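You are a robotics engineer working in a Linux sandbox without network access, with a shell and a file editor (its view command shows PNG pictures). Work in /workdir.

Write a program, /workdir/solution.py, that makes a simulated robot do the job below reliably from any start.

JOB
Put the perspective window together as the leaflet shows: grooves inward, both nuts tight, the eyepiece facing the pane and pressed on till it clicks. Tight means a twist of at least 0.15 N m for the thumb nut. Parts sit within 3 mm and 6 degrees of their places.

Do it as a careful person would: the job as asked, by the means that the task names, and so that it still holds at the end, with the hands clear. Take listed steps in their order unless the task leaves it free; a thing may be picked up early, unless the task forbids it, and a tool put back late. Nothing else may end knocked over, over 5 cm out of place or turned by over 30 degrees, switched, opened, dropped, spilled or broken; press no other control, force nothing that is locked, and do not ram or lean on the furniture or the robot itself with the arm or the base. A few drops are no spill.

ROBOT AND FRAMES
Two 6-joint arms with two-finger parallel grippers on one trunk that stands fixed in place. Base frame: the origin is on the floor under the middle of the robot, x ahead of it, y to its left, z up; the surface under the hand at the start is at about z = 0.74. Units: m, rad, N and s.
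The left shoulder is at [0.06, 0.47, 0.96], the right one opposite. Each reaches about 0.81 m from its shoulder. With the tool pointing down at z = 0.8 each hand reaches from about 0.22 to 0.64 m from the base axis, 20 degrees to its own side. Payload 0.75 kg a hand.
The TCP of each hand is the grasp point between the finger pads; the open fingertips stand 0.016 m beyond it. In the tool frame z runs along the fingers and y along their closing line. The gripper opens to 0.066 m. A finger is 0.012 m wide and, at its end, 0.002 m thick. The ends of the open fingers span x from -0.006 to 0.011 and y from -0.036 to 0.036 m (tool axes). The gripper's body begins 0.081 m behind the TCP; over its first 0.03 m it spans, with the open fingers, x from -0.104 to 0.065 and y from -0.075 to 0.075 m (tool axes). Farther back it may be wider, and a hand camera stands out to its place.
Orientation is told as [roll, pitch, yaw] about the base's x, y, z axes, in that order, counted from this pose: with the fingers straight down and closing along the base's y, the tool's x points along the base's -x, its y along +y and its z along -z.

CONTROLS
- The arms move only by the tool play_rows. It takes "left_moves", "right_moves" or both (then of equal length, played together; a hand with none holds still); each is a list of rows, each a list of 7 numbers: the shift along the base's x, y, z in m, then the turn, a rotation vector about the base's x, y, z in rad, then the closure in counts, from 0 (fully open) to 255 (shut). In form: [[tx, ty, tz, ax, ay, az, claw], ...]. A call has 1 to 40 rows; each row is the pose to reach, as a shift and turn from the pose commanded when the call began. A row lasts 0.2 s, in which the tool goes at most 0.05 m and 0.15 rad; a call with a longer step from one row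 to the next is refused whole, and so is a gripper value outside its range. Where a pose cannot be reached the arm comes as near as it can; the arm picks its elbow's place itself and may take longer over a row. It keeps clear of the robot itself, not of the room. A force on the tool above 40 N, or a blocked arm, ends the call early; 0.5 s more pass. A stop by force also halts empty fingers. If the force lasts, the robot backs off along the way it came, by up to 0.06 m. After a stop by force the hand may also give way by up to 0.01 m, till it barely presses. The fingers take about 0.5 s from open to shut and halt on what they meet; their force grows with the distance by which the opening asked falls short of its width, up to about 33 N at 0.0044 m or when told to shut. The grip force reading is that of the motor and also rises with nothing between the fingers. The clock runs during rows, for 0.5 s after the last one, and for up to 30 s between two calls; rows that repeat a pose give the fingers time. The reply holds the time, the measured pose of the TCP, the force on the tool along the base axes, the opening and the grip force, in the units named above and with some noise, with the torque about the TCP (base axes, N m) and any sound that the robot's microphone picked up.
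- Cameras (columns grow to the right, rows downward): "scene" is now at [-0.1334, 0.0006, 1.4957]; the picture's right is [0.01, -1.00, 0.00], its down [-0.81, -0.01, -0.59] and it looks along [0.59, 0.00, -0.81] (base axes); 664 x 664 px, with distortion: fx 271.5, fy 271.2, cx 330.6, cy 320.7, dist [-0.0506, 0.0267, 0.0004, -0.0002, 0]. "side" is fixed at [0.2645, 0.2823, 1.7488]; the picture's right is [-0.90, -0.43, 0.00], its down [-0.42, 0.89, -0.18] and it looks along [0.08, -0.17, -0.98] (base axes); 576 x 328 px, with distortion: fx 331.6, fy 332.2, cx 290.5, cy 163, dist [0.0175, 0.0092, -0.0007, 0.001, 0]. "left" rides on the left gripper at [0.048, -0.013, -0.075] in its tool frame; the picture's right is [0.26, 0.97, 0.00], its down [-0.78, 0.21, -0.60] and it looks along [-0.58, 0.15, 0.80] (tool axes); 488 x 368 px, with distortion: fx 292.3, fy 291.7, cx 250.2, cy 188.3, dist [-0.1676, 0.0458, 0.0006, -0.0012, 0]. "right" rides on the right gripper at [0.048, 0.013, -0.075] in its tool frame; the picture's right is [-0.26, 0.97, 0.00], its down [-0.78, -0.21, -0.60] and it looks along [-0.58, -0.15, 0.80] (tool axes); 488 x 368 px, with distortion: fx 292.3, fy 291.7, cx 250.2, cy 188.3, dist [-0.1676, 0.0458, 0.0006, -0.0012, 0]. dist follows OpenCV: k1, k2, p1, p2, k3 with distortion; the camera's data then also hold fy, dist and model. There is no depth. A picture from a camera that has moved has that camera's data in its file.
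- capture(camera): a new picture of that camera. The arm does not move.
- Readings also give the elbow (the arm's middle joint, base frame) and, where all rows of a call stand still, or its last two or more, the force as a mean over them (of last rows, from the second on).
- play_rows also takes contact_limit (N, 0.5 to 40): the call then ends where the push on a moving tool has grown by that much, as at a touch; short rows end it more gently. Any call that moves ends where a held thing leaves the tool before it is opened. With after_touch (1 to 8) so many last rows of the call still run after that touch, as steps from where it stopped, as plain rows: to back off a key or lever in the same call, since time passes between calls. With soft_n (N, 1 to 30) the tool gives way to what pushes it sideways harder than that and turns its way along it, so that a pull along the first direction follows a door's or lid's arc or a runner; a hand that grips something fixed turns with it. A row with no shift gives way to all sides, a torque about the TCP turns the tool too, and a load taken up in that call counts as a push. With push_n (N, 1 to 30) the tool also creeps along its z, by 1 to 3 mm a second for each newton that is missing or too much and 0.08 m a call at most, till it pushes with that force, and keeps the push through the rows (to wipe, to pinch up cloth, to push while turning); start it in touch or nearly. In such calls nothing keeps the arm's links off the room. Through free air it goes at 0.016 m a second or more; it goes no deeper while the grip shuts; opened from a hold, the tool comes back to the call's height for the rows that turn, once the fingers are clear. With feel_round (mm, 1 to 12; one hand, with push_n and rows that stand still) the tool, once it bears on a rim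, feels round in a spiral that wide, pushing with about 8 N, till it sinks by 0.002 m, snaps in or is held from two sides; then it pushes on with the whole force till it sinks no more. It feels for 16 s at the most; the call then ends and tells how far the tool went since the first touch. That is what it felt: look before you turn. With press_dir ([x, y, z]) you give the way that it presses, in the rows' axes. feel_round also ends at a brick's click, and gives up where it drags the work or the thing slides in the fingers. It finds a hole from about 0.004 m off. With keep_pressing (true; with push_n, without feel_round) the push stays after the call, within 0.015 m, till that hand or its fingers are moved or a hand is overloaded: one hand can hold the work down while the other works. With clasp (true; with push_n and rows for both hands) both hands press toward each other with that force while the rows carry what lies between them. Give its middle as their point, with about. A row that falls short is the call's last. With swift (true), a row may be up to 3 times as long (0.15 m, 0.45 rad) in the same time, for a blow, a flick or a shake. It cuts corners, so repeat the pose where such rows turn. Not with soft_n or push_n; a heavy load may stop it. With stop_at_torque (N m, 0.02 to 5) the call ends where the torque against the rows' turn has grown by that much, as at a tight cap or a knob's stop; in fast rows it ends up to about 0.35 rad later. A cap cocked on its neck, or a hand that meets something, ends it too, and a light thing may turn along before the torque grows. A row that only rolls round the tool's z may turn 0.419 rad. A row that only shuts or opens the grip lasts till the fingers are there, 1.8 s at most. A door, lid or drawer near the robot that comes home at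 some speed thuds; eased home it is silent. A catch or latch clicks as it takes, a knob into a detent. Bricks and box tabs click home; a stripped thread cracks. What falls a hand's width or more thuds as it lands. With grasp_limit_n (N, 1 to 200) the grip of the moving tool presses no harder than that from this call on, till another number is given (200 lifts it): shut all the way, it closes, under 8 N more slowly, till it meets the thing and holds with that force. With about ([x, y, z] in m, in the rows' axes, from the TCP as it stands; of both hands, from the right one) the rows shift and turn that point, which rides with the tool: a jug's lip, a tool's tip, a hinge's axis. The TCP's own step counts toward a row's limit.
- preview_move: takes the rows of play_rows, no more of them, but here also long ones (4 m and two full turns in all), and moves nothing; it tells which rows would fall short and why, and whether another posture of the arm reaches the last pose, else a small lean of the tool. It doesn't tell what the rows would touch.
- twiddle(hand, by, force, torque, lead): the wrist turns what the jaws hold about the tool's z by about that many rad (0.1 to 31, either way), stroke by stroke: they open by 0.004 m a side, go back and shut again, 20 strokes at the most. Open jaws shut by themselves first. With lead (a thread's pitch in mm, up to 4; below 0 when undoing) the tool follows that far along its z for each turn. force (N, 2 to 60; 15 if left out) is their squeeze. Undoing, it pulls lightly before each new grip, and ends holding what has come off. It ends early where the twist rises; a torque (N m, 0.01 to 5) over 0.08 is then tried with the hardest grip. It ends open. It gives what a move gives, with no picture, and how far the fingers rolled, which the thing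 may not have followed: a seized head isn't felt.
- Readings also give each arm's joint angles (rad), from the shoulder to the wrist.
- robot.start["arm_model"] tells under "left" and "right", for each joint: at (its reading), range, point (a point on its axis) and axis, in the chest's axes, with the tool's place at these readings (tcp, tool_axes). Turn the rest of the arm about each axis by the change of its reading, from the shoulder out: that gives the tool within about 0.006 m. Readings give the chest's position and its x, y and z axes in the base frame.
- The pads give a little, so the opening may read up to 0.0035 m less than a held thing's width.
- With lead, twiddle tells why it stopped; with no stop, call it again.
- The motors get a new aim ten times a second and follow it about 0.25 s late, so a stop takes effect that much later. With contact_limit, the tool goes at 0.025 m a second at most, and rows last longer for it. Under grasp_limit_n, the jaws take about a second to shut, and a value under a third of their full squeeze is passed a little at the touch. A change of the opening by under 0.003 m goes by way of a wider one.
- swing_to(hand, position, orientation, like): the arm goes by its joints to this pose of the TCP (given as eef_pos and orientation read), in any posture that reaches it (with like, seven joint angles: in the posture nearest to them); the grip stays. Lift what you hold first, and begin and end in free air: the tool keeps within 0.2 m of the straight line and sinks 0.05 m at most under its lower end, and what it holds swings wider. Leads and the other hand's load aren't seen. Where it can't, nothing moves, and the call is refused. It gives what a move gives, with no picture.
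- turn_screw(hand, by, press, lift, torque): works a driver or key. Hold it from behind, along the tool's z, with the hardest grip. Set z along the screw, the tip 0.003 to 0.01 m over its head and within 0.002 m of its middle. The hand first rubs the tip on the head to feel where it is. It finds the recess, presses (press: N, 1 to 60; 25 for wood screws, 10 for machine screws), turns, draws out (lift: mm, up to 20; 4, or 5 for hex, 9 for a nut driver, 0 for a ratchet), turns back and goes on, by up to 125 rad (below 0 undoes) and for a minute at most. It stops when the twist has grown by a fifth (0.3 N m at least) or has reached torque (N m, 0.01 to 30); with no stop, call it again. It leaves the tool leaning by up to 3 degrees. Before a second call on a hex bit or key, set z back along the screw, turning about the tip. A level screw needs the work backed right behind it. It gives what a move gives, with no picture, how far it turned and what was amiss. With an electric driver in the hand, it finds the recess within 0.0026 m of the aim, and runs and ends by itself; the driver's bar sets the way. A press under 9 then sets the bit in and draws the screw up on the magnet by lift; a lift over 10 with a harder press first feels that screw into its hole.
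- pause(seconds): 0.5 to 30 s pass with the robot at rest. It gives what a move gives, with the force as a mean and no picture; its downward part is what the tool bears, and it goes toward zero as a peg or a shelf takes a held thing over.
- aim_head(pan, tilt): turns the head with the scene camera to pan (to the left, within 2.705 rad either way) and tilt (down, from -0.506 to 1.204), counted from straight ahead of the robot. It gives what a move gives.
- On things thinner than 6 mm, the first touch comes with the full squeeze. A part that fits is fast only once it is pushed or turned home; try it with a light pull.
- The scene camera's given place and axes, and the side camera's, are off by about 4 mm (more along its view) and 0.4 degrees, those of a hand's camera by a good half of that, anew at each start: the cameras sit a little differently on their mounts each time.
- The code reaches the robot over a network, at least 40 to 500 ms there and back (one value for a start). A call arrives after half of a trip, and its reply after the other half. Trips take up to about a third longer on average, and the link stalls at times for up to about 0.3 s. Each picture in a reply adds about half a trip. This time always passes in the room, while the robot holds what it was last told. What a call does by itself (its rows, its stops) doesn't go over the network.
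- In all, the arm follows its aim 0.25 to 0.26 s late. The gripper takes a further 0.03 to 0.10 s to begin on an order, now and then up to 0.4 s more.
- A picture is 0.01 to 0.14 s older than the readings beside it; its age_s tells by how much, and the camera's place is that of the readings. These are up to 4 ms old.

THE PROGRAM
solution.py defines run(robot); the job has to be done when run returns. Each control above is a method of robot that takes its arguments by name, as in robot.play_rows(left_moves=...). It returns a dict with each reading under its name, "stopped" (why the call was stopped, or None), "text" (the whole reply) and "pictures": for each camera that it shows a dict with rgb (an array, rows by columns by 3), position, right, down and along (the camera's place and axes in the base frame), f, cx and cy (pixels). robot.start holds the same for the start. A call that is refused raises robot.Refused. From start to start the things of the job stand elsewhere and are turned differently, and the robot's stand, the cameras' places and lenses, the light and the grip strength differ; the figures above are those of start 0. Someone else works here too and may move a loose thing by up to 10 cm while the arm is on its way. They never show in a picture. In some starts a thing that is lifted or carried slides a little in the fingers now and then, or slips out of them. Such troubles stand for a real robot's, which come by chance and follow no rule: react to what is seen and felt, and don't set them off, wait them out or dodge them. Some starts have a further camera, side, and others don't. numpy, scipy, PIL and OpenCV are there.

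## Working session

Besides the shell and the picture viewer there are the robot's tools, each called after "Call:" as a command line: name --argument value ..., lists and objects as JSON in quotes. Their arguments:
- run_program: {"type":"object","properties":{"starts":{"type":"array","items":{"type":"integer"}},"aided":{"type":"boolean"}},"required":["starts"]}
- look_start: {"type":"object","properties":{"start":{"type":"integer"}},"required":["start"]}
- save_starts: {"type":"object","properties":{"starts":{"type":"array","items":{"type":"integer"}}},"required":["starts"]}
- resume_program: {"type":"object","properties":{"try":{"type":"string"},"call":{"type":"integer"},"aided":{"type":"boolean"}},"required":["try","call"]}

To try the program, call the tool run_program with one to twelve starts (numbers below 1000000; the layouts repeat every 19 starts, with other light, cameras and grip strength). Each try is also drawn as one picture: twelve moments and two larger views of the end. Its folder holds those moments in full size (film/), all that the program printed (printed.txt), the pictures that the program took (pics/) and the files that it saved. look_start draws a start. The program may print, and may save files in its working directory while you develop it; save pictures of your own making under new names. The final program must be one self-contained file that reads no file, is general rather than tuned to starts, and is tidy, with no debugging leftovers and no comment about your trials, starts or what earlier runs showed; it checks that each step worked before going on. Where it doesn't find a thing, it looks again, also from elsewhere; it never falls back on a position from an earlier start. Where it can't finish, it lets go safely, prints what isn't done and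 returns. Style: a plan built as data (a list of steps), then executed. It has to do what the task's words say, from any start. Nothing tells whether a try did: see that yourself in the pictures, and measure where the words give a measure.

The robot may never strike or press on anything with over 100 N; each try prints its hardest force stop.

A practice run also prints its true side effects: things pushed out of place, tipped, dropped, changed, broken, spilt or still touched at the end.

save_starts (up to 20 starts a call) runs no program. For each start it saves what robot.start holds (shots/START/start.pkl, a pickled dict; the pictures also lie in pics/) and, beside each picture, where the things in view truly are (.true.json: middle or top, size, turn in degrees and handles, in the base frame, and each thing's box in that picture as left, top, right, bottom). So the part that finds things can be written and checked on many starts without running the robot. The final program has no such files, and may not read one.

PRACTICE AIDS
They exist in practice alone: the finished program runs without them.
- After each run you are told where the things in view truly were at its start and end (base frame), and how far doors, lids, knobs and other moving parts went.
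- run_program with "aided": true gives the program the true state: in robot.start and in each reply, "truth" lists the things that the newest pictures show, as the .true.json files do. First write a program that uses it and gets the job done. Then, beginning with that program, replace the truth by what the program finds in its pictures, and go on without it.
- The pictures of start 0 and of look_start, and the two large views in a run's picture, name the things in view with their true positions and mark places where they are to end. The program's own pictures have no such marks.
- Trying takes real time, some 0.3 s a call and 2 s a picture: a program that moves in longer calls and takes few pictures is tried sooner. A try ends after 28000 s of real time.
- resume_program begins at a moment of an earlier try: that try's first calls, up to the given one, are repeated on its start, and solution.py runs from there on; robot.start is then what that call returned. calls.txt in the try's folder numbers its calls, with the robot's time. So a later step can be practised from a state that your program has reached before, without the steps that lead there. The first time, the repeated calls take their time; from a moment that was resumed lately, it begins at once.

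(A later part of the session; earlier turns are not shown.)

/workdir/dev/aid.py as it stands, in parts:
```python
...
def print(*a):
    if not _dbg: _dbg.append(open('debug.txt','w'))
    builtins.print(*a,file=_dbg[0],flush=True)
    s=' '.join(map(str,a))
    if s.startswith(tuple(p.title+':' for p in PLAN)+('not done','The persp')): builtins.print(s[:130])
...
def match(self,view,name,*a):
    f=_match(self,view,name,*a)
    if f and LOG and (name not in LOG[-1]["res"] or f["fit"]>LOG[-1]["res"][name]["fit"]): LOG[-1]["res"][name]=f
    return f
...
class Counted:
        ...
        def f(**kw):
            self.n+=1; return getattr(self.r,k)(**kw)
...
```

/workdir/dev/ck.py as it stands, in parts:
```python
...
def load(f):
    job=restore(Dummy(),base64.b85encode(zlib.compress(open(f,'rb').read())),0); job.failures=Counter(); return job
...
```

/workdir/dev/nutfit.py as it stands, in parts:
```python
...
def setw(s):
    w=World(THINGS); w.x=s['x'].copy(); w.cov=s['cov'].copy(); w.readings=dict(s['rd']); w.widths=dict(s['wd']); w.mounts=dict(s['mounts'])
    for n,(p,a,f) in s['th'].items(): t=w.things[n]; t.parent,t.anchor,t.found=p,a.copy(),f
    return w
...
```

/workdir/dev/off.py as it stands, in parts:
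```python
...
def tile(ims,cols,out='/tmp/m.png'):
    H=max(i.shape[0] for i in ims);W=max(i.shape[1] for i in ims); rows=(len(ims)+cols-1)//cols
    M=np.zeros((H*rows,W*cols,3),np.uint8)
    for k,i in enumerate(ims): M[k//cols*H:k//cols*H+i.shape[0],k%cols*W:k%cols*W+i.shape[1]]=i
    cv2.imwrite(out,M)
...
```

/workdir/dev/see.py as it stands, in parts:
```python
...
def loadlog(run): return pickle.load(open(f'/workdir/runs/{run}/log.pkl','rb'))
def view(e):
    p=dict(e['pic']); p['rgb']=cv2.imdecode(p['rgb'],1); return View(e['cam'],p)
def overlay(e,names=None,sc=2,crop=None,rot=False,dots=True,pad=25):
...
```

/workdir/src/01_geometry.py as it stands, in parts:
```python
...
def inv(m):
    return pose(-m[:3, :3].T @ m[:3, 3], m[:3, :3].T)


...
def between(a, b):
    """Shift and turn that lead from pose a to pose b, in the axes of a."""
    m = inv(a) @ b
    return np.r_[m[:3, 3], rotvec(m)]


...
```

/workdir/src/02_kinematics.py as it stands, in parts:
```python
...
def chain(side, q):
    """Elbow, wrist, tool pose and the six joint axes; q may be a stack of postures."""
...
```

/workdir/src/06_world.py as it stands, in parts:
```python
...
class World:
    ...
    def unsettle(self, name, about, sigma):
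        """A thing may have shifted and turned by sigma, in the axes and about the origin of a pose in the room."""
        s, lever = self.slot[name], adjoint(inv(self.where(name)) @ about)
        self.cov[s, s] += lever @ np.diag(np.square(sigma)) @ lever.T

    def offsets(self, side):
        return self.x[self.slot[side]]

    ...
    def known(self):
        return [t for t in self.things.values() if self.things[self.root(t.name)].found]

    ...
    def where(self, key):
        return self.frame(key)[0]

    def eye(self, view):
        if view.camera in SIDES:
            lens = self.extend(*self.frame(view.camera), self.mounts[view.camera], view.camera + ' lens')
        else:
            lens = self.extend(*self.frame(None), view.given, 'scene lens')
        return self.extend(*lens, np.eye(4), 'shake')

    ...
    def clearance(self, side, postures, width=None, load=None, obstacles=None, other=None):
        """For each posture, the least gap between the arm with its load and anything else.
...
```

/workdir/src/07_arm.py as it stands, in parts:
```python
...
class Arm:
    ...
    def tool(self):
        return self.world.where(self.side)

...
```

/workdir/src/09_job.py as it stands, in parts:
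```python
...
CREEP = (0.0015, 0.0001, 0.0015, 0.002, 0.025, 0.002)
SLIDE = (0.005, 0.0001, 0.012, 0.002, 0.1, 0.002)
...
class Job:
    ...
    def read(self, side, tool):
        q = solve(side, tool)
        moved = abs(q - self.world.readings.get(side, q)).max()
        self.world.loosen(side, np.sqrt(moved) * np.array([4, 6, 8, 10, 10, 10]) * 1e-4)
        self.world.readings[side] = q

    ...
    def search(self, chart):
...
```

View /tmp/m.png

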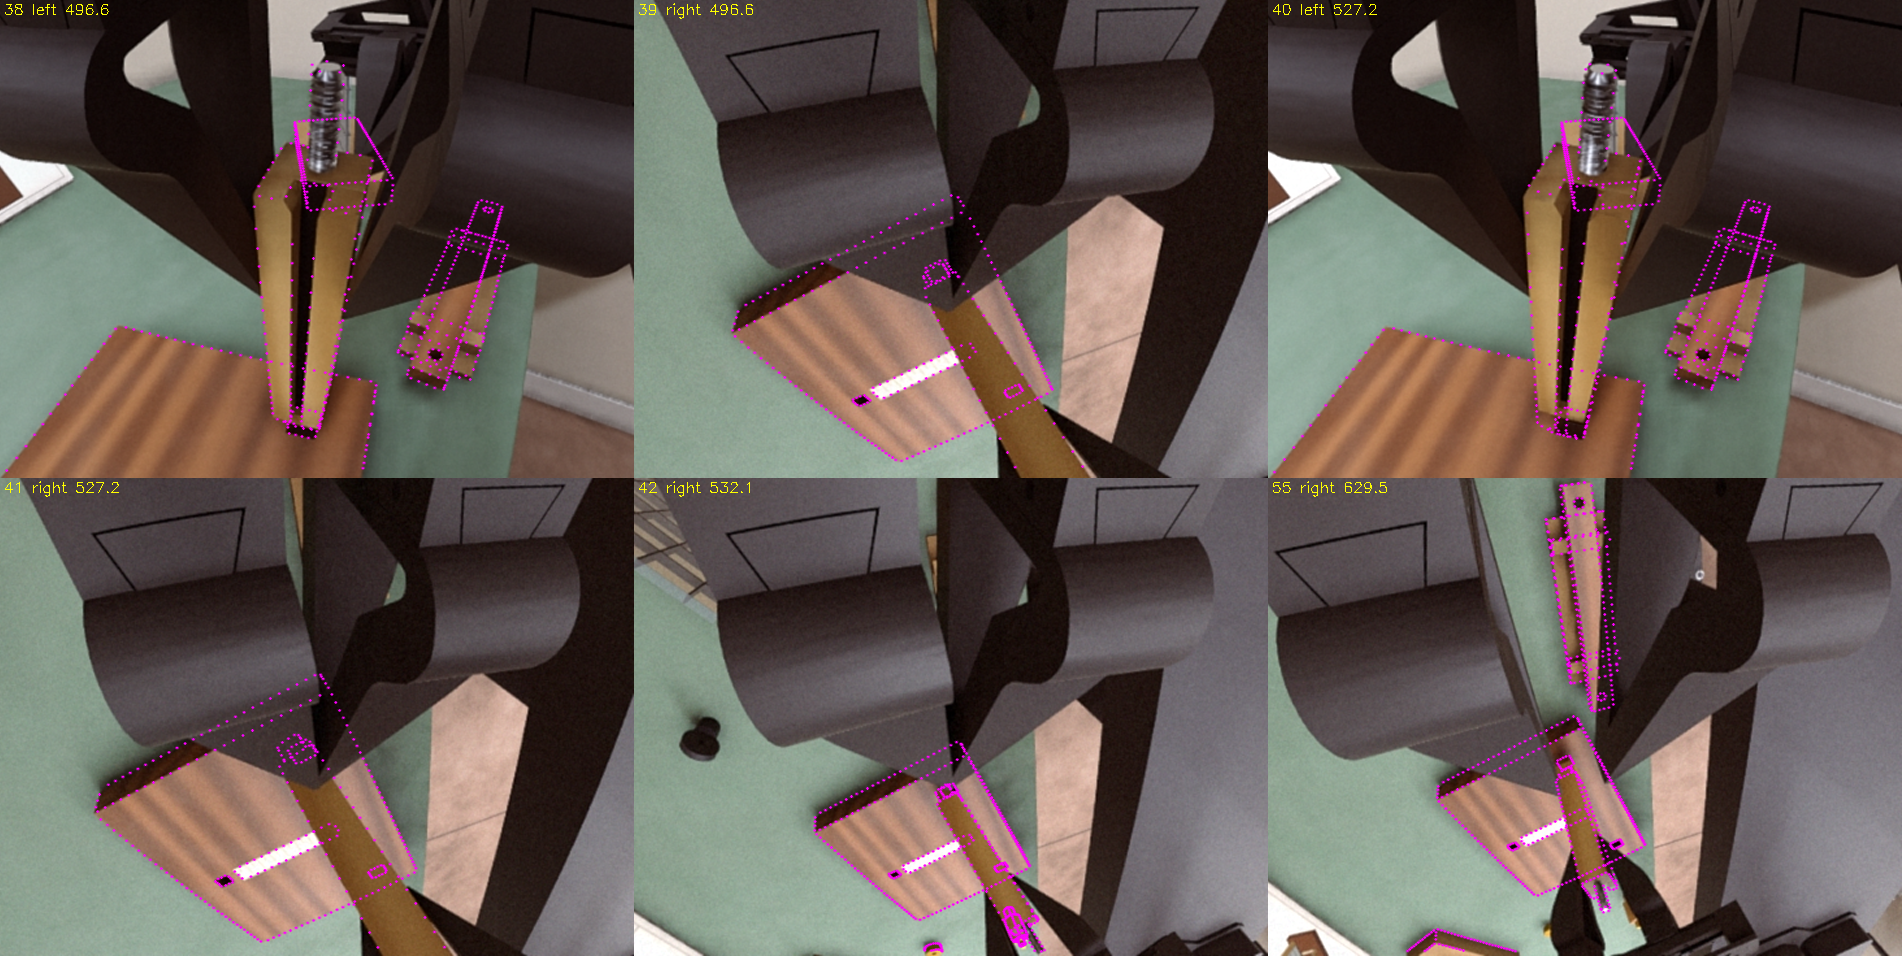

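```bash
cd /workdir; cat > dev/wide.py <<'E'
from dev.nutfit import *
import time
L=loadlog('033_start103')
for i in (38,40,54,64,68):
    e=L[i]; v=view(e)
    for sc in (0,0.15,0.35,0.6,1):
        w=setw(e['before']); n='upright 2'; side=w.things[n].parent
        w.unsettle(n,w.where(side),CREEP); w.unsettle(n,w.where(side),np.array(SLIDE)*sc)
        t=time.time(); f=w.match(v,n)
        print(i,sc,round(f['fit'],2),round(f['surprise'],1),round(f['spread']),between(w.where(n),w.eye(v)[0]@f['pose'])*1000,round(time.time()-t,2))
E
python dev/wide.py
```

```text
38 0 0.71 0.5 5 [-0.  -0.2  0.1 -1.6 -0.1 -0.9] 0.87
38 0.15 0.71 0.4 6 [-0.  -0.2  0.  -1.5 -0.3 -0.9] 0.57
38 0.35 0.72 0.4 10 [-0.  -0.2  0.  -1.6 -0.2 -1.1] 0.22
38 0.6 0.71 0.4 16 [-0.  -0.2  0.1 -1.6 -0.1 -0.9] 0.21
38 1 0.72 0.4 26 [-0.  -0.2  0.  -1.8  0.  -1. ] 0.27
40 0 0.52 9.5 5 [  3.7  -0.7  -0.9  -5.8 -43.2  -0.8] 0.31
40 0.15 0.49 5.6 6 [  1.5  -0.5  -0.7  -5.4 -14.5  -1.8] 0.7
40 0.35 0.5 5.4 10 [  3.7  -0.7  -1.2  -4.7 -48.4  -0.5] 0.36
40 0.6 0.51 4.1 16 [  3.7  -0.7  -1.3  -4.8 -49.7  -0.2] 0.28
40 1 0.51 3.2 26 [  3.7  -0.8  -1.2  -5.2 -49.4   0.1] 0.23
54 0 0.38 15.9 5 [-7.8  0.5  2.7  3.8 79.1  0.2] 0.22
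54 0.15 0.37 11.0 6 [-8.   0.4  2.7  3.3 80.6  0.3] 0.22
54 0.35 0.37 5.3 10 [-8.1  0.4  2.8  2.7 82.2  0.5] 0.85
54 0.6 0.37 2.9 16 [-8.2  0.4  2.8  2.9 82.6  0.6] 0.35
54 1 0.38 2.4 26 [-7.9  0.5  2.8  4.2 80.1  0.5] 0.26
64 0 0.75 2.7 8 [-2.2  0.   2.4  0.9 -4.7 -2.2] 0.35
64 0.15 0.76 2.0 9 [-2.2  0.   2.3  0.9 -4.9 -2.1] 0.18
64 0.35 0.76 1.3 12 [-2.2  0.   2.4  0.7 -4.7 -2.1] 0.28
64 0.6 0.76 0.9 17 [-2.2  0.   2.4  0.8 -4.7 -2.1] 0.68
64 1 0.75 0.6 26 [-2.2  0.   2.2  0.6 -4.5 -2.3] 0.25
68 0 0.72 3.6 5 [-0.4 -0.5 -0.4 -4.5  1.7  0.8] 0.17
68 0.15 0.72 3.7 6 [-0.4 -0.5 -0.4 -4.7  1.8  0.8] 0.17
68 0.35 0.72 3.5 10 [-0.4 -0.5 -0.4 -4.7  2.2  0.8] 0.13
68 0.6 0.74 3.6 16 [-0.4 -0.6 -0.3 -5.1  2.6  1. ] 0.24
68 1 0.77 3.7 26 [-0.8 -0.7 -0.2 -6.1  5.8  0.8] 0.23
```

```bash
cd /workdir; cat > dev/wide.py <<'E'
from dev.nutfit import *
import time
L=loadlog('033_start103'); ims=[]
for i in (38,40,54):
    e=L[i]; v=view(e)
    for sg in (SLIDE,(0.005,0.0005,0.012,0.01,0.1,0.01),(0.005,0.001,0.012,0.03,0.1,0.03),(0.002,0.001,0.003,0.03,0.05,0.03)):
        w=setw(e['before']); n='upright 2'; side=w.things[n].parent
        w.unsettle(n,w.where(side),CREEP); w.unsettle(n,w.where(side),np.array(sg))
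        t=time.time(); f=w.match(v,n); d=inv(w.where(side))@w.eye(v)[0]@f['pose']@inv(w.where(n))@w.where(side)
        print(i,sg,round(f['fit'],2),round(f['surprise'],1),round(f['spread']),between(np.eye(4),d)*1000,round(time.time()-t,2),w.widths[side])
    e['res']={n:f}; ims.append(overlay(e,sc=2.5,rot=True,crop=n))
tile(ims,3)
E
python dev/wide.py
```

```text
38 (0.005, 0.0001, 0.012, 0.002, 0.1, 0.002) 0.72 0.4 26 [-0.  -0.  -0.  -1.6 -0.   1.3] 1.01 0.019
38 (0.005, 0.0005, 0.012, 0.01, 0.1, 0.01) 0.73 0.2 26 [ 0.1 -0.1 -0.1 -2.  -1.4  3.9] 0.96 0.019
38 (0.005, 0.001, 0.012, 0.03, 0.1, 0.03) 0.73 0.1 26 [ 0.1 -0.1 -0.1 -1.7 -1.5  6. ] 0.23 0.019
38 (0.002, 0.001, 0.003, 0.03, 0.05, 0.03) 0.74 0.1 9 [ 0.  -0.1 -0.1 -1.5 -1.2  6.5] 0.28 0.019
40 (0.005, 0.0001, 0.012, 0.002, 0.1, 0.002) 0.51 3.2 26 [-1.6  0.2  1.6 -5.1 49.4  0.8] 0.53 0.0192
40 (0.005, 0.0005, 0.012, 0.01, 0.1, 0.01) 0.81 5.9 26 [  0.5  -0.4  -0.8 -23.7 -33.    3.1] 0.93 0.0192
40 (0.005, 0.001, 0.012, 0.03, 0.1, 0.03) 0.8 1.0 26 [  0.6  -0.4  -1.  -24.4 -34.6   2.6] 0.25 0.0192
40 (0.002, 0.001, 0.003, 0.03, 0.05, 0.03) 0.8 1.4 9 [  0.6  -0.4  -1.  -24.4 -34.6   2.5] 0.23 0.0192
54 (0.005, 0.0001, 0.012, 0.002, 0.1, 0.002) 0.38 2.4 26 [  0.7  -0.1  -2.5   4.1 -80.1   0. ] 0.29 0.0192
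54 (0.005, 0.0005, 0.012, 0.01, 0.1, 0.01) 0.78 11.0 26 [ -0.    0.3  -0.1  33.6 -20.   -1.1] 0.33 0.0192
54 (0.005, 0.001, 0.012, 0.03, 0.1, 0.03) 0.77 1.4 26 [ -0.1   0.3  -0.   34.1 -19.5  -1.9] 0.27 0.0192
54 (0.002, 0.001, 0.003, 0.03, 0.05, 0.03) 0.77 1.5 9 [ -0.1   0.3  -0.   34.  -19.5  -0.5] 0.86 0.0192
```

View /tmp/m.png

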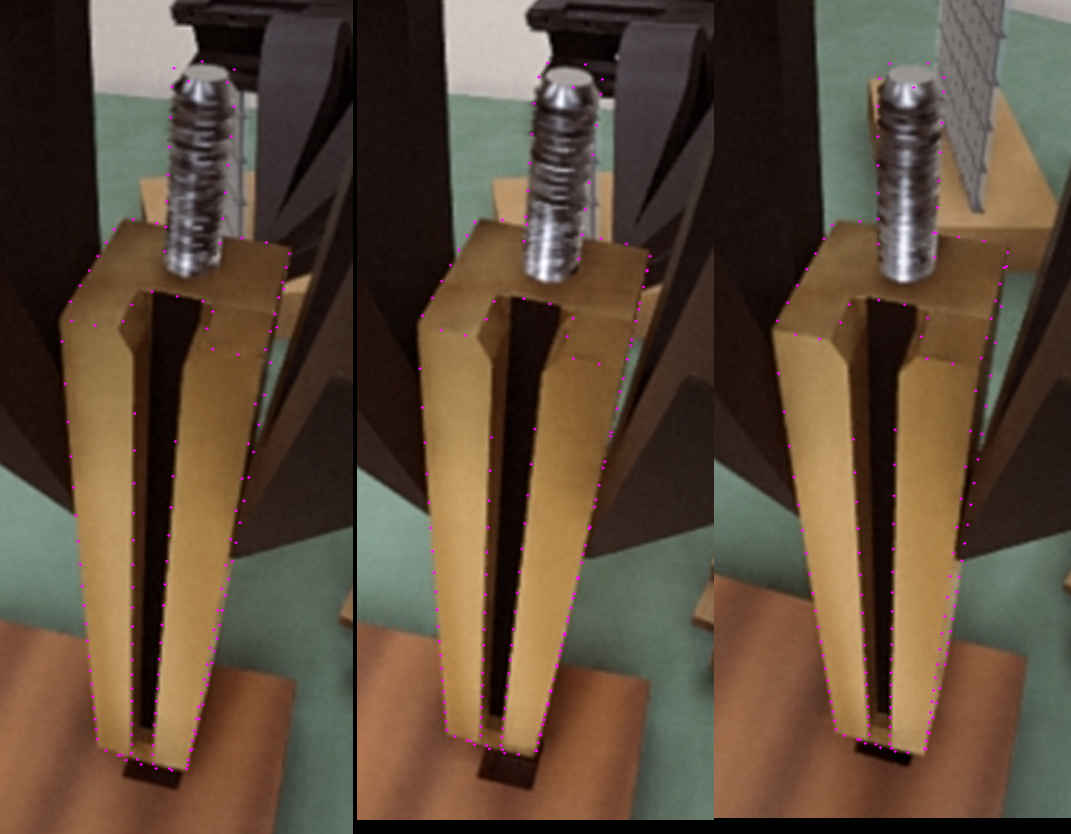

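```bash
cd /workdir; python - <<'E'
import re
for s in (95,96,98,99,100,101,104,106,107):
    t=open(f'runs/033_start{s}/debug.txt').read()
    for blk in t.split('== checkpoint')[1:]:
        k=int(blk.split()[0])
        if k in (2,3,10) and '     at ' in blk:
            out=[]
            for l in blk.split('\n'):
                m=re.search(r'\[([^\]]*)\]',l)
                if not m: continue
                v=' '.join(m[1].split()[:3])
                if l.startswith('     at'): out.append(v)
                elif 'base:' in l and not 'sits' in l: out.append('W('+v+')')
            print(s,k,' | '.join(out))
E
```

```text
95 2 W(-2.7 -2.8 14.4) | W(-3.7 -3. 19.) | W(-3. -1.8 18.5) | -2.7 -4.6 13. | -2.1 -1.6 13. | 2.6 0.9 11.2 | 2.5 2.2 10.6 | 4.9 4.7 1.5 | W(1.4 0.4 1.6) | 1.5 -0.6 0.4 | 1.5 -1.2 0.3 | 1.4 -1.1 0.4
95 3 W(3. 0.4 18.6) | W(0.3 -3.8 16.2) | W(2.3 -2.3 17.) | 4.2 -0.6 13.1 | 3.7 0.2 12.9 | 2.9 1.3 12.7 | 1.2 3.8 12.7 | -6.4 9. 11.3 | -8.7 11.6 8. | W(-1.8 2.4 7.7) | W(-1.4 1.8 6.5) | -0.4 2.5 0.5 | -0.4 2.2 0.3 | -0.6 1.7 0.5
96 2 W(-2.1 1.6 16.1) | -0.4 1.7 13. | -1.2 0.9 12.8 | -1. 0.2 12.9 | 2.8 -1.6 10.3 | 7. -4.5 4.1 | W(-0.5 -0. 4.6) | 0.3 -0.3 1.8 | -0. 0.2 1.5 | -0.7 0.8 1.5
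96 3 W(2. -2.4 15.8) | -0.1 -0.6 9.7 | -0.6 -0.6 5.4 | W(-0.5 -0.1 5.) | -0. 0. -0.3 | 0.5 -0. -0.2 | 0.3 -0.3 -0.3
98 2 W(-2.9 1.4 15.8) | W(-1.6 1.7 17.) | -3.2 0.7 13.9 | -1.2 2.4 10.8 | 0.4 1.4 9.8 | 1.8 -0.1 8.6 | W(-0. 0.5 8.9) | -0.6 0.8 -0.7 | -1.9 2.2 -3.8 | -1.2 0.8 -0.1
98 3 W(2.3 2.6 16.9) | 1.6 2.4 14.4 | 0. -0.2 9.7 | -0.2 -3.2 5.8 | W(0.2 -0.3 6.2) | 0.1 -0.6 0.7 | 0.3 0. 0.4 | -0.1 -0. 0.7
98 10 W(-0.9 -1.5 17.2) | -2.9 -3.8 13.5 | -0.5 -0.9 11.9 | 0.1 -0.4 9.6 | 0.6 -0.3 8.2 | W(0.6 -0.2 7.9) | 0. -0.7 0.4 | 0.1 -0.7 0.1 | 0.3 -0.5 0.4
99 2 W(-2.8 0.7 20.3) | W(-1.7 1.9 16.2) | -1.8 0.4 13.3 | -2. -0.2 13.3 | 2.1 -1.8 12.3 | 4.5 -3. 11.6 | 5.6 -5.3 11.2 | 4.4 -5.7 13.5 | W(4.3 -5.1 13.3) | W(4.4 -5.1 13.6) | W(-4.9 -5. 12.7) | -4.4 -2.8 22.3 | W(-6. 5.2 15.3) | W(-1.1 1.7 18.9) | W(2.7 2.2 17.3) | 0. 0.1 9.1 | 1.5 -0.4 9.3 | W(1. 0.1 9.6) | 1.6 0.2 1. | 2.2 0. 0.6 | 2.4 0.2 1.2
99 3 W(1.4 -3.4 13.9) | W(2.7 -0.1 16.3) | W(2. -2.6 16.8) | 2.2 -0.6 13.5 | 2.1 -0.1 13. | -0.2 0.8 7.9 | -3. 2.3 7.1 | W(-0.4 -0.5 6.6) | -0.4 -0.5 0.7 | -0.3 -0.9 0.5 | -0.3 -2.1 0.8
99 10 W(-2.7 1.9 16.6) | -3.2 2.8 12.6 | -2.6 2.8 12.2 | 0.1 0.1 12. | -0.1 -0.2 11.2 | 0.2 -0.8 10.5 | 4.8 -8. 4.6 | W(0.2 -0.1 4.7) | 0.3 -0.2 -0.3 | -0.1 0.1 -0.7 | 0.1 -0.3 -0.1
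100 2 W(1.6 -2.3 16.9) | 2.6 -2.2 12.7 | 2. -2.3 12.7 | -1.9 0.9 11.6 | -3. 1.1 10.2 | -7.1 6.6 5.3 | W(1.5 0.2 5.3) | 2. -0. 0.2 | 2.1 0. 0.1 | 2. 0. 0.3
100 3 W(2.7 2.5 17.) | 1.7 3.2 12.6 | 0.9 2.1 12.9 | -1.6 -1.1 12.2 | -1.6 -1.7 9. | -2.6 -4.5 4.9 | W(0.2 -0.4 4.7) | -0.4 -1.1 0.3 | -0.3 -1.1 0.2 | -0.2 -0.9 0.4
100 10 W(-3.4 -2.3 15.9) | W(-2.4 -2.2 17.9) | -1.1 -2.5 13. | -1. -2.3 13. | 0.7 0.4 12.5 | 0.4 0.1 10.4 | 0.7 0.8 7.1 | W(-0. 0.4 7.1) | -0. -0. 0.1 | 0. 0. 0. | 0. 0.2 0.3
101 2 W(-1.7 -2.1 16.) | -3.2 -1.2 15.9 | -1.2 0.1 12.5 | -0.8 0.2 12.5 | -0.7 0.1 12.5 | 0.5 0.1 12.1 | 2.5 0. 22.4 | W(-6.7 -5.3 17.7) | W(-3.6 -1.2 17.2) | W(-2.6 -1.5 18.2) | -2.5 -3.8 12.8 | -1.4 -2. 12.6 | 1.4 -0.1 11.6 | 2. 0.8 11.3 | 1.8 1.5 9.5 | 4.6 5.1 3.8 | W(0.4 0.2 4.1) | 0.3 -0.6 0.1 | 0.5 -1.7 -0.2 | 0.5 -1.3 1.3
101 3 W(1.7 -1.7 18.) | 3. -1.8 13. | 3. -1.7 12.9 | 0.8 2.1 12.3 | -4.3 4.8 9.4 | -7.4 6.8 6.4 | W(-1.7 0.9 5.1) | -1.3 0.4 -0.2 | -1.3 -0.2 -0.5 | -2.3 -1.6 -0.5
104 2 W(-1.7 1.8 17.1) | -1.9 2.8 12.7 | -0.4 0.6 12.3 | 1.8 -0.4 11.8 | 4.8 -4.4 10.2 | 5.8 -9.3 3.8 | W(2.2 -3.8 2.3) | W(1.3 0.6 1.6) | 1.4 -0.2 -0.6 | -0.1 0.2 -1.1 | 0. 0.3 -0.8
104 3 W(-2.7 -1.5 15.5) | W(-3.1 -2.9 16.2) | W(-1.4 0.1 16.5) | -0.9 -0.3 12.3 | 0.9 -0.7 9.9 | 3.3 1.3 4.5 | W(0.5 0.1 4.8) | 0.7 -0.5 0. | 0.4 -1.6 -0.4 | 0.5 -1.2 0.2
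104 10 W(2.8 -2.1 16.4) | 1.4 -2.3 12.4 | 0.1 -0.3 10.6 | -0. 0.3 5.1 | W(0.8 0.3 4.6) | 0.8 0. -0.7 | 0.6 0.2 -1.5 | 0.1 -0.2 -1.2
106 2 W(-1.4 1.7 14.5) | W(-1.2 1.5 17.1) | -2.8 1.2 12.1 | -1.4 -0.9 11. | 0.5 -3.8 2.6 | W(0.1 -1.1 3.) | -1. -1.5 0.1 | -2.4 -3.8 0. | -1.9 -3.3 0.2
106 3 W(3. -0.3 14.5) | W(1.9 -3.1 18.2) | W(1.3 -2.5 16.) | 2. -1.5 14.6 | 0.9 0.9 11.4 | -0.3 1.2 9.7 | -2.3 3.6 4. | W(-0.4 0.2 4.1) | 0.2 0.9 0. | 0.3 1. -0.1 | 0.7 -0.2 2.6
107 2 W(-2. -2.8 18.2) | -0.5 -0.5 11.3 | 0.2 0.1 8.6 | 2.4 2.7 3.8 | W(0.7 0.5 4.3) | 0.9 0.6 0.4 | 1.2 0.7 0.2 | 1.5 0.2 1.4
107 3 W(0.9 -3.1 16.1) | W(0.8 -0.4 17.6) | W(2.2 -2.2 16.8) | 2.6 -1. 13.4 | 0.6 -0.7 9.5 | -0.9 -0.4 6.4 | W(-0.2 -0.6 6.5) | 0.4 -0.5 -0.3 | 0.3 -0.6 -0.1 | -0. -0.9 0.6
```

```bash
cd /workdir; for s in 98 100 96 101; do echo "=== $s"; awk '/checkpoint 6 /,/checkpoint 9 /' runs/033_start$s/debug.txt | grep -v "^   \[" | cut -c1-150 | head -42; done
```

```text
=== 98
== checkpoint 6 call 357 t 899.1
carry nut 2 left 0.06 [ 0.  0. -1.]
nut 2:0.91/1 base:0.75/1 [ 0.7  0.5 13.6] [-3.8  6.5 -0.7] [ 0.4  0.3  0.3  6.1  7.9 74.9]
     at [1.8 0.1 8.7] [ 1.1 -7.   1.8] 
     at [-0.2 -0.5  5.9] [-0.9 -3.   0. ] 
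   sits nut 2:0.89/1 base:0.75/0 [ 0.1  0.3  5.  -2.2  4.6  0. ]
** start the first nut True base [367.  51.] 30 est [-6.2  3.9  8.6] first nut [-3.1  1.7  5. ] 161 real 1299 cpu 168
== checkpoint 7 call 387 t 976.2
     stroke 0 False [-5.2  0.9 -8.7] 2.764588408015508 [0.09, -0.03, 0.16] [-3.8, 1.3, 8.6] 
tighten the first nut: the fingers did not close on the nut 2
** tighten the first nut False base [356.  48.] 19 est [  4.5   1.8 200. ] first nut [-3.7  3.7  4. ] -143 real 1345 cpu 170
== checkpoint 7 call 401 t 1013.9
   MOVED base [ -10.3    2.3    0.1   -0.1   -0.1 -191.4] 0.21 0.76
     stroke 0 False [-11.8   0.3  -9.7] -0.6882329592017469 [-0.21, -0.03, -0.16] [-2.2, 3.8, -0.5] 
     stroke 1 True [-4.  -0.5 -4.4] -0.8665774207996636 [0.25, 0.02, 0.14] [-0.3, -3.9, 9.9] 
     stroke 2 False [-3.2  2.  -5.7] 2.7619811406939583 [0.38, 0.01, 0.12] [-1.6, 0.9, 5.3] 
     stroke 3 False [-2.2  1.4 -4.1] 2.761589302471795 [0.13, -0.16, 0.14] [0.4, -2.2, 6.5] 
     stroke 4 False [-1.6  1.7 -4.9] 2.7639758818612385 [0.32, -0.08, 0.09] [0.1, -1.1, 5.2] 
     stroke 5 False [-3.1  1.1 -4.3] 2.764721800075301 [0.17, -0.23, 0.15] [-1.0, -0.1, 6.4] 
     stroke 6 False [-4.4 -2.  -1.5] -1.2027030945758035 [-0.09, 0.04, -0.41] [3.1, -5.7, 0.9] 
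     stroke 7 True [-2.  -0.7 -1.6] -2.616826855526255 [0.25, 0.01, -0.02] [2.6, -6.2, 2.3] 
   sits nut 2:0.90/1 base:0.98/1 [-0.4  0.2 -0.   2.6 -1.9  0. ]
** tighten the first nut True base [357.  49.] 20 est [-6.3  3.1  8.5] first nut [-3.2  1.1  0. ] 71 real 1620 cpu 191
== checkpoint 8 call 486 t 1218.2
carry nut 1 left inf [-0.8  0.  -0.6]
move nut 1 left [525. 200.] 0.2855242405868544 0.039708720556797625
carry nut 1 left 0.04 [-0.  0. -1.]
nut 1:0.84/0 base:0.92/0 [-0.  -0.6 12.6] [-2.1 -1.   0.1] [ 0.3  0.3  0.3  8.7  6.6 60.2]
nut 1:0.97/0 base:0.91/0 [-0.2 -0.3 13.5] [-1.8 -4.8 -1.9] [ 0.3  0.3  0.3  8.5  6.3 60.2]
     at [ 0.2 -0.3 10.4] [-1.9  0.9 -1.5] 
     at [0.5 1.  6. ] [-1.9  0.9  0.6] 
   sits nut 1:0.90/1 base:0.94/0 [ 0.2  0.1  5.7 12.2  8.9 -0. ]
** start the second nut True base [357.  49.] 20 est [-6.4  3.   6.2] second nut [-3.3  2.1  9. ] 139 real 1797 cpu 210
== checkpoint 9 call 541 t 1350.5
=== 100
== checkpoint 6 call 319 t 742.4
carry nut 1 left 0.08 [ 0. -0. -1.]
nut 1:0.94/0 base:0.84/0 [ 0.3  2.1 12.5] [ 5.  -1.4 -2.2] [ 0.3  0.3  0.3  6.5  7.4 60.8]
nut 1:0.94/0 base:0.83/0 [ 0.9  0.1 14.3] [ 1.1 -1.8  1.4] [ 0.3  0.3  0.3  6.2  7.2 60.8]
     at [ 0.7 -1.1  8.9] [-3.1 -1.5 -1.2] 
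     at [-0.4  0.1  6.1] [-0.7  1.7 -2.4] 
   sits nut 1:0.88/0 base:0.84/0 [-0.1 -0.1  5.3 -4.3 -3.4  0. ]
** start the first nut True base [378.  59.] 49 est [-2.6  3.6  3.4] first nut [0.1 0.  5. ] -55 real 1127 cpu 149
== checkpoint 7 call 356 t 829.6
     stroke 0 False [-0.   0.2 -1.1] 2.7147297002854245 [0.05, 0.04, 0.16] [0.4, 0.0, 10.6] 
     stroke 1 False [-0.3  1.3 -1.4] 2.7116584358089133 [-0.24, 0.08, 0.19] [4.3, 10.6, 15.6] 
     stroke 2 False [-0.2  0.9 -2.5] 2.7100870745467787 [0.06, 0.01, 0.16] [1.9, 1.9, 12.4] 
     stroke 3 False [-0.4 -0.2 -1.5] 2.708417877489591 [-0.1, 0.1, 0.13] [2.7, 6.1, 12.8] 
     stroke 4 False [ 0.2  0.9 -3.2] 2.714401756195671 [-0.11, 0.07, 0.12] [2.2, 2.8, 12.4] 
     stroke 5 False [-4.9 -1.3 -7.4] 1.0427985341177204 [-0.21, 0.06, -0.14] [-0.3, -0.2, 1.3] 
tighten the first nut: the fingers did not close on the nut 1
** tighten the first nut False base [360.  59.] 45 est [10.  -9.2 71.9] first nut [-5.1 -7.7  0. ] -42 real 1303 cpu 150
== checkpoint 7 call 406 t 950.7
     stroke 0 False [-0.9 -0.4 -3. ] -0.8994183001700506 [0.06, -0.1, -0.32] [-1.1, -1.5, -1.8] 
     stroke 1 True [ 1.   0.3 -0.2] -2.6252733539330113 [-0.1, 0.1, -0.15] [-0.7, 0.4, 0.3] 
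   sits nut 1:0.75/1 base:0.75/1 [-0.5 -0.  -0.1  6.8  0.1 -0. ]
** tighten the first nut True base [360.  59.] 45 est [-2.8  3.6  0.6] first nut [-0.2  0.1  0. ] -144 real 1410 cpu 171
== checkpoint 8 call 444 t 1040.4
carry nut 2 left 0.05 [-0.  0. -1.]
nut 2:0.93/1 base:0.92/0 [-0.2  0.3 13.5] [-2.5  5.5 -3.9] [ 0.4  0.3  0.3  6.3  8.1 73.8]
     at [-0.3  1.1  9. ] [2.7 0.1 1.4] 
     at [0.4 0.5 6.6] [ 5.8 -2.8  3.3] 
   sits nut 2:0.90/1 base:0.93/0 [-0.1  0.3  5.6 -6.7 11.2  0. ]
** start the second nut True base [360.  59.] 45 est [-3.3  3.1 -1.9] second nut [-0.5 -0.6  5. ] 78 real 1503 cpu 183
== checkpoint 9 call 475 t 1111.1
=== 96
== checkpoint 6 call 254 t 684.5
carry nut 2 right 0.01 [ 0.  0. -1.]
nut 2:0.88/1 base:0.88/0 [ 0.9  0.6 13.5] [ 2.7 -2.6  0.1] [ 0.4  0.3  0.3  7.5  7.8 63.9]
     at [-0.1  1.9  7.3] [ 9.1 -3.1 -0.7] 
   sits nut 2:0.91/0 base:0.90/0 [-0.2  0.1  5.7  4.1 -4.8 -0. ]
** start the first nut True base [296. -18.] 95 est [ -2.9   0.6 -24.4] first nut [1. 1. 5.] -80 real 1036 cpu 130
== checkpoint 7 call 283 t 755.5
     stroke 0 False [-0.1 -1.2 -4.4] 2.702180327721201 [0.15, 0.02, 0.12] [0.2, 0.3, 11.6] 
     stroke 1 False [ 0.5 -0.5 -2.2] 2.6994529065654924 [-0.01, 0.12, 0.11] [1.4, 1.8, 9.8] 
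     stroke 2 False [ 0.4 -0.8 -2.2] 2.6991630793727213 [-0.13, 0.13, 0.12] [3.2, 3.1, 11.0] 
     stroke 3 False [ 0.2 -1.  -2.7] 2.6982460661577288 [0.22, -0.02, 0.08] [0.2, -2.0, 8.3] 
     stroke 4 False [-0.1 -0.7 -1.6] 2.699522130975688 [0.05, -0.06, 0.15] [-1.1, -2.7, 7.3] 
     stroke 5 False [ 0.4 -1.8 -2.7] 2.6937114066104217 [-0.06, 0.08, 0.17] [1.3, 0.6, 8.2] 
     stroke 6 False [-0.1 -0.8 -1.2] -2.4374775827010793 [-0.15, 0.0, -0.36] [0.5, 2.6, 1.7] 
     stroke 7 True [ 2.1 -3.5 -3.3] -1.6212430115020837 [0.09, 0.07, -0.08] [0.7, -0.6, 0.3] 
   sits nut 2:0.86/0 base:- [-0.2 -0.2  0.2  4.1  6.4 -0. ]
** tighten the first nut True base [301. -21.] 90 est [-3.3  0.8 -5.8] first nut [-1. -1.  0.] 178 real 1246 cpu 132
== checkpoint 8 call 343 t 905.3
carry nut 1 left 0.2 [ 0. -0. -1.]
nut 1:0.72/2 base:0.89/0 [ 1.2  0.7 13.3] [ 2.8 -2.2  0.7] [ 0.4  0.3  0.4  6.9  7.9 70.8]
nut 1:0.70/1 base:0.90/0 [-0.1  0.5 13.3] [ 0.4 -0.8 -0.1] [ 0.4  0.3  0.4  6.7  7.9 70.8]
     at [-0.2 -0.9  8.4] [-2.8  2.3 -1.2] 
     at [ 0.4 -0.6  7.3] [-1.8  0.8  6.2] 
   sits nut 1:0.80/8 base:0.90/0 [ 0.4 -0.2 13.4  1.4  6.5 -0. ]
start the second nut: the nut 1 does not sit in its place
** start the second nut False base [301. -21.] 90 est [-4.   0.1 -9.5] second nut [0. 0. 5.] -163 real 1354 cpu 144
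== checkpoint 8 call 375 t 984.5
** start the second nut True base [301. -21.] 90 est [-4.4 -0.8 -8.9] second nut [0. 0. 5.] -163 real 1403 cpu 157
== checkpoint 9 call 391 t 1030.0
=== 101
== checkpoint 6 call 220 t 529.0
carry nut 1 right 0.41 [ 0. -0. -1.]
start the first nut: the nut 1 is not where it was
** start the first nut False base [396.  -6.] 91 est [ 1.8 -1.9 10.5] rail [ 0.8 -1.   0. ] -180 real 806 cpu 105
== checkpoint 6 call 227 t 550.8
carry nut 1 left inf [-0.8  0.  -0.6]
move nut 1 left [ 275. -175.] 0.9721147713120666 0.009576675566890432
carry nut 1 right 0.01 [-0. -0. -1.]
   MOVED nut 1 [-1.2 -0.9 -0.7  0.3 -2.1  0. ] 0.62 0.73
nut 1:0.72/1 base:0.95/1 [-0.3  0.5 13.9] [4.  0.3 0.7] [ 0.3  0.3  0.3  7.7  8.  60.2]
     at [ 1.  -0.9  6.5] [-5.3 -0.6  0.7] 
   sits nut 1:0.82/0 base:0.94/0 [ 0.  -0.1  5.5 10.3  0.6  0. ]
** start the first nut True base [396.  -6.] 91 est [ 1.9 -2.6 13. ] first nut [-0.2 -0.6  5. ] 95 real 989 cpu 132
== checkpoint 7 call 290 t 719.8
     stroke 0 False [-0.4 -0.8 -0.5] 2.702517299994329 [0.12, -0.19, 0.14] [0.4, 0.2, 10.6] 
     stroke 1 False [-0.1 -1.1 -1.1] 2.707663895481197 [0.17, -0.01, 0.13] [-1.8, -2.4, 9.8] 
     stroke 2 False [-0.3 -1.  -1.2] 2.7024461106114956 [-0.07, 0.07, 0.13] [3.8, 4.9, 12.4] 
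     stroke 3 False [-0.7 -1.7 -2.2] 2.702988696666987 [0.11, -0.23, 0.18] [-2.9, -4.4, 8.5] 
     stroke 4 False [-0.5 -1.4 -1.9] 2.7033775021533564 [-0.07, 0.1, 0.15] [3.9, 4.0, 11.6] 
     stroke 5 False [-0.2 -1.  -3.2] 2.703332875107261 [-0.12, -0.06, 0.18] [4.7, 6.6, 10.5] 
     stroke 6 False [ 6.6 -9.1 -0.1] -1.4930671351435167 [0.01, -0.11, -0.08] [-2.0, -3.1, -0.6] 
tighten the first nut: the fingers did not close on the nut 1
** tighten the first nut False base [395.  -3.] 89 est [-0.9 -3.6 48.2] first nut [-6.9  4.5 -1. ] -4 real 1178 cpu 133
== checkpoint 7 call 343 t 852.6
tighten the first nut: the nut 1 is not seen on its stud
** tighten the first nut False base [395.  -3.] 89 est [ 1.4 -1.8  2.5] first nut [0.1 0.6 0. ] -4 real 1255 cpu 149
== checkpoint 7 call 366 t 914.7
tighten the first nut: the nut 1 is not seen on its stud
** tighten the first nut False base [395.  -3.] 89 est [ 1.4 -1.8  1. ] first nut [0.1 0.6 0. ] -4 real 1322 cpu 166
not done 7 t 976.6
```

```bash
cd /workdir; awk '/checkpoint 4 /,0' runs/033_start107/debug.txt | cut -c1-150 | head -20;  python dev/see.py 033_start107 | tail -32 | cut -c1-170
```

```text
== checkpoint 4 call 176 t 445.3
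slide the pane down the grooves: the pane is not recognised from close by
** slide the pane down the grooves False base [331. -42.] 80 est [-1.   5.9 -5.6] second upright [-0.8 -0.1  0. ] 1 real 638 cpu 86
== checkpoint 4 call 182 t 459.7
slide the pane down the grooves: cannot find the pane
** slide the pane down the grooves False base [331. -42.] 80 est [-0.9  6.5 -6.2] second upright [-0.8 -0.1  0. ] 1 real 782 cpu 112
== checkpoint 4 call 242 t 575.5
slide the pane down the grooves: cannot find the pane
** slide the pane down the grooves False base [331. -42.] 80 est [-0.9  6.5 -6.3] second upright [-0.8 -0.1  0. ] 1 real 923 cpu 141
not done 4 t 701.2
68 556.5 left base:0.84/1 upright holder:0.72/1 upright 2:0.71/0 upright 1:0.77/0
69 560.5 left nut 2:0.96/1
70 567.6 right pane holder:0.92/2 nut 1:0.96/0
71 571.1 right rail rest:0.83/1 base:0.95/0 upright 1:0.84/1 upright 2:0.79/2 rail:0.59/1
72 575.5 right pane holder:0.97/1 nut 1:0.88/0 rail rest:0.72/1 rail:0.83/0
73 581.0 scene base:0.92/0 rail rest:0.67/0 upright holder:0.95/0 pane holder:0.82/0 post:0.49/0 nut 1:0.83/0 nut 2:0.89/0 upright 1:0.63/1 upright 2:0.51/0 rail:0.75/5 p
74 589.4 left base:0.81/0 rail rest:0.79/1 upright 1:0.78/1 rail:0.56/3 upright 2:0.68/1
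75 592.8 left base:0.85/1 rail rest:0.77/1 upright 1:0.82/1 rail:0.55/0 upright 2:0.75/1
76 598.1 right rail rest:0.80/0 pane holder:0.96/5 rail:0.67/1
77 604.8 right base:0.74/0 upright 1:0.70/1
78 608.2 right base:0.88/1 nut 2:0.85/0
79 616.6 left nut 2:0.99/0
80 620.1 left base:0.93/0 nut 2:0.78/1
81 623.0 left upright holder:0.95/0 nut 2:0.92/0 base:0.93/1
82 626.9 left upright holder:0.89/0
83 632.2 right nut 1:0.94/0 base:0.63/1 pane holder:0.98/0
84 635.3 right base:0.94/1 pane holder:0.95/0 nut 1:0.95/0 rail rest:0.78/0 upright 1:0.84/1 rail:0.72/0
85 639.3 right pane holder:0.94/1
86 644.8 left nut 2:0.90/0
87 648.7 left upright holder:0.87/1 nut 2:0.90/0 base:0.95/1
88 651.9 left upright holder:0.90/1 base:0.94/0 upright 2:0.61/1
89 656.2 left nut 2:0.97/0
90 662.9 right base:0.82/0 nut 1:0.88/0 upright 2:0.62/1
91 666.4 right base:0.91/0 nut 1:0.92/0 upright 1:0.61/0
92 670.3 right rail rest:0.77/0 post:0.66/2 pane holder:0.95/1 rail:0.69/1
93 677.0 left upright holder:0.94/0 nut 2:0.82/0
94 680.0 left post:0.61/0 pane holder:0.81/0 nut 1:0.89/0
95 683.3 left base:0.84/1 upright holder:0.74/1 upright 2:0.63/0 upright 1:0.75/0
96 687.1 left nut 2:0.97/0
97 694.0 right pane holder:0.92/1 nut 1:0.96/0
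98 697.2 right rail rest:0.82/1 base:0.96/0 upright 1:0.84/1 upright 2:0.84/2 rail:0.63/1
99 701.2 right pane holder:0.97/0 nut 1:0.89/0 rail:0.83/0
```

```bash
cd /workdir; python dev/see.py 033_start107 | awk '$2>440 && $2<470' | cut -c1-250; python dev/see.py 033_start107 | grep -o "^[0-9]* [0-9.]* [a-z]* \|pane:[0-9./]*" | tr '\n' ' ' | sed 's/ \([0-9]* [0-9.]* [a-z]*\) /\n\1/g' | grep pane: | tr '\n' ';'; I=$(python dev/see.py 033_start107 | awk '$2>445 && $2<470 {print $1}' | head -3); python dev/see.py 033_start107 3 1.2 $I
```

```text
44 445.3 right upright holder:0.96/0 base:0.94/0 nut 1:0.83/0 nut 2:0.89/0 pane holder:0.95/0 upright 1:0.55/0 upright 2:0.70/1
45 457.3 right pane holder:0.91/7
46 459.7 left upright holder:0.95/3
47 462.5 scene base:0.93/0 rail rest:0.68/0 upright holder:0.95/0 pane holder:0.82/0 post:0.48/0 nut 1:0.83/0 nut 2:0.91/0 upright 1:0.61/2 upright 2:0.51/0 rail:0.76/5 pane:0.43/0
1 20.1 left pane:0.61/1;47 462.5 scene pane:0.43/0;73 581.0 scene pane:0.41/7;
```

View /tmp/m.png

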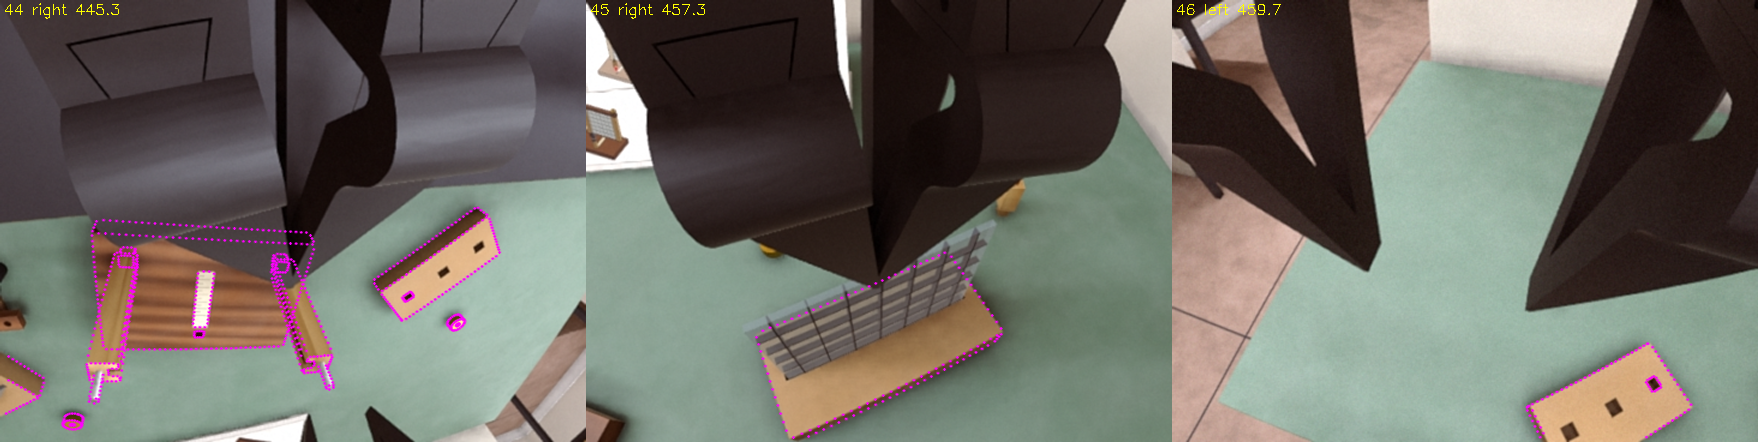

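```bash
cd /workdir; python - <<'E'
from dev.ck import *
from dev.nutfit import setw
C=pickle.load(open('runs/033_start97/calls.pkl','rb')); L=loadlog('033_start97')
e=[e for e in L if e['t']<140][-1]; w=setw(e['before'])
for c in C:
    if 136<c['r']['t']<158:
        q=c['rd']['right']+w.offsets('right'); el,wr,tool,_=chain('right',q)
        print(c['r']['t'],c['c'],tool[:3,3]*1000,tool[:3,2],'wrist',wr*1000,{t.name:round(float(w.clearance('right',q,0,(),[(t.shape,w.where(t.name))],other=())[0]*1000)) for t in w.known() if t.name in('pane','rail','leaflet')}, np.array(c['r']['right_force']))
print({t.name:(w.where(t.name)[:2,3]*1000).round().tolist() for t in w.known()})
C=pickle.load(open('runs/033_start99/calls.pkl','rb'))
T=Counter();N=Counter();last=0
for c in C:
    rows=c['kw'].get('left_moves') or c['kw'].get('right_moves') or []
    k=c['c'] if not rows else 'dither' if len(rows)==9 else 'grip' if len(rows)==3 else 'rows'
    dt=c['r']['t']-last; last=c['r']['t']; T[k]+=0.2*len(rows)+0.5; N[k]+=1; T['other']+=dt-0.2*len(rows)-0.5
print(T,N,len(loadlog('033_start99')))
E
grep "real" runs/033_start99/debug.txt | tail -1; ls runs/033_start97/film | head -20
```

```text
137.2 play_rows [ 494.7 -139.9  766. ] [ 0.3  0.2 -0.9] wrist [ 440.1 -181.3  953.7] {'leaflet': 7, 'rail': 7, 'pane': 7} [ 2.6  0.8 -0.3]
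138.5 play_rows [ 497.5 -137.5  769.9] [ 0.3  0.2 -0.9] wrist [ 442.1 -179.3  957.2] {'leaflet': 11, 'rail': 11, 'pane': 11} [-7.6 -7.5  3.1]
140.4 play_rows [ 503.  -131.8  770.2] [ 0.3  0.2 -0.9] wrist [ 448.5 -171.8  958.2] {'leaflet': 12, 'rail': 12, 'pane': 12} [-13.  -13.4   6.4]
148.4 play_rows [466.1 -74.9 764.5] [ 0.3  0.2 -0.9] wrist [ 413.1 -113.5  953.2] {'leaflet': 6, 'rail': 6, 'pane': 6} [-12.  -20.8   2.7]
150.5 play_rows [401.1 -70.4 763.3] [ 0.3  0.2 -0.9] wrist [ 350.9 -113.9  951.7] {'leaflet': 5, 'rail': 5, 'pane': 5} [ 8.8  5.1 -4.6]
153.3 play_rows [416.5 -79.2 771.3] [ 0.3  0.2 -0.9] wrist [ 361.9 -121.4  958.7] {'leaflet': 13, 'rail': 13, 'pane': 13} [ 1.9 -5.3  2. ]
154.1 play_rows [416.4 -80.  771.1] [ 0.3  0.2 -0.9] wrist [ 362.1 -122.   958.7] {'leaflet': 12, 'rail': 12, 'pane': 12} [-3.4 -3.   0.3]
{'leaflet': [805.0, -5.0], 'base': [597.0, -79.0], 'upright holder': [574.0, 376.0], 'pane holder': [530.0, -285.0], 'rail rest': [404.0, -323.0], 'rail': [407.0, -323.0], 'upright 1': [575.0, 376.0], 'upright 2': [593.0, 427.0], 'pane': [530.0, -285.0], 'nut 1': [437.0, 440.0], 'nut 2': [609.0, 114.0], 'post': [525.0, 213.0], 'eyepiece': [349.0, -147.0]}
Counter({'rows': 656.4999999999997, 'other': 441.89999999999804, 'dither': 347.300000000001, 'grip': 66.00000000000004, 'swing_to': 11.0}) Counter({'rows': 223, 'dither': 151, 'grip': 60, 'swing_to': 22}) 139
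** take the hands away True base [427. -40.] 81 est [ -4.7  -1.7 -11.4] eyepiece [0.1 0.4 0. ] 1 real 2158 cpu 240
00_0s.png
01_19s.png
02_44s.png
03_51s.png
04_63s.png
05_79s.png
06_92s.png
07_124s.png
08_148s.png
09_165s.png
10_184s.png
11_205s.png
```

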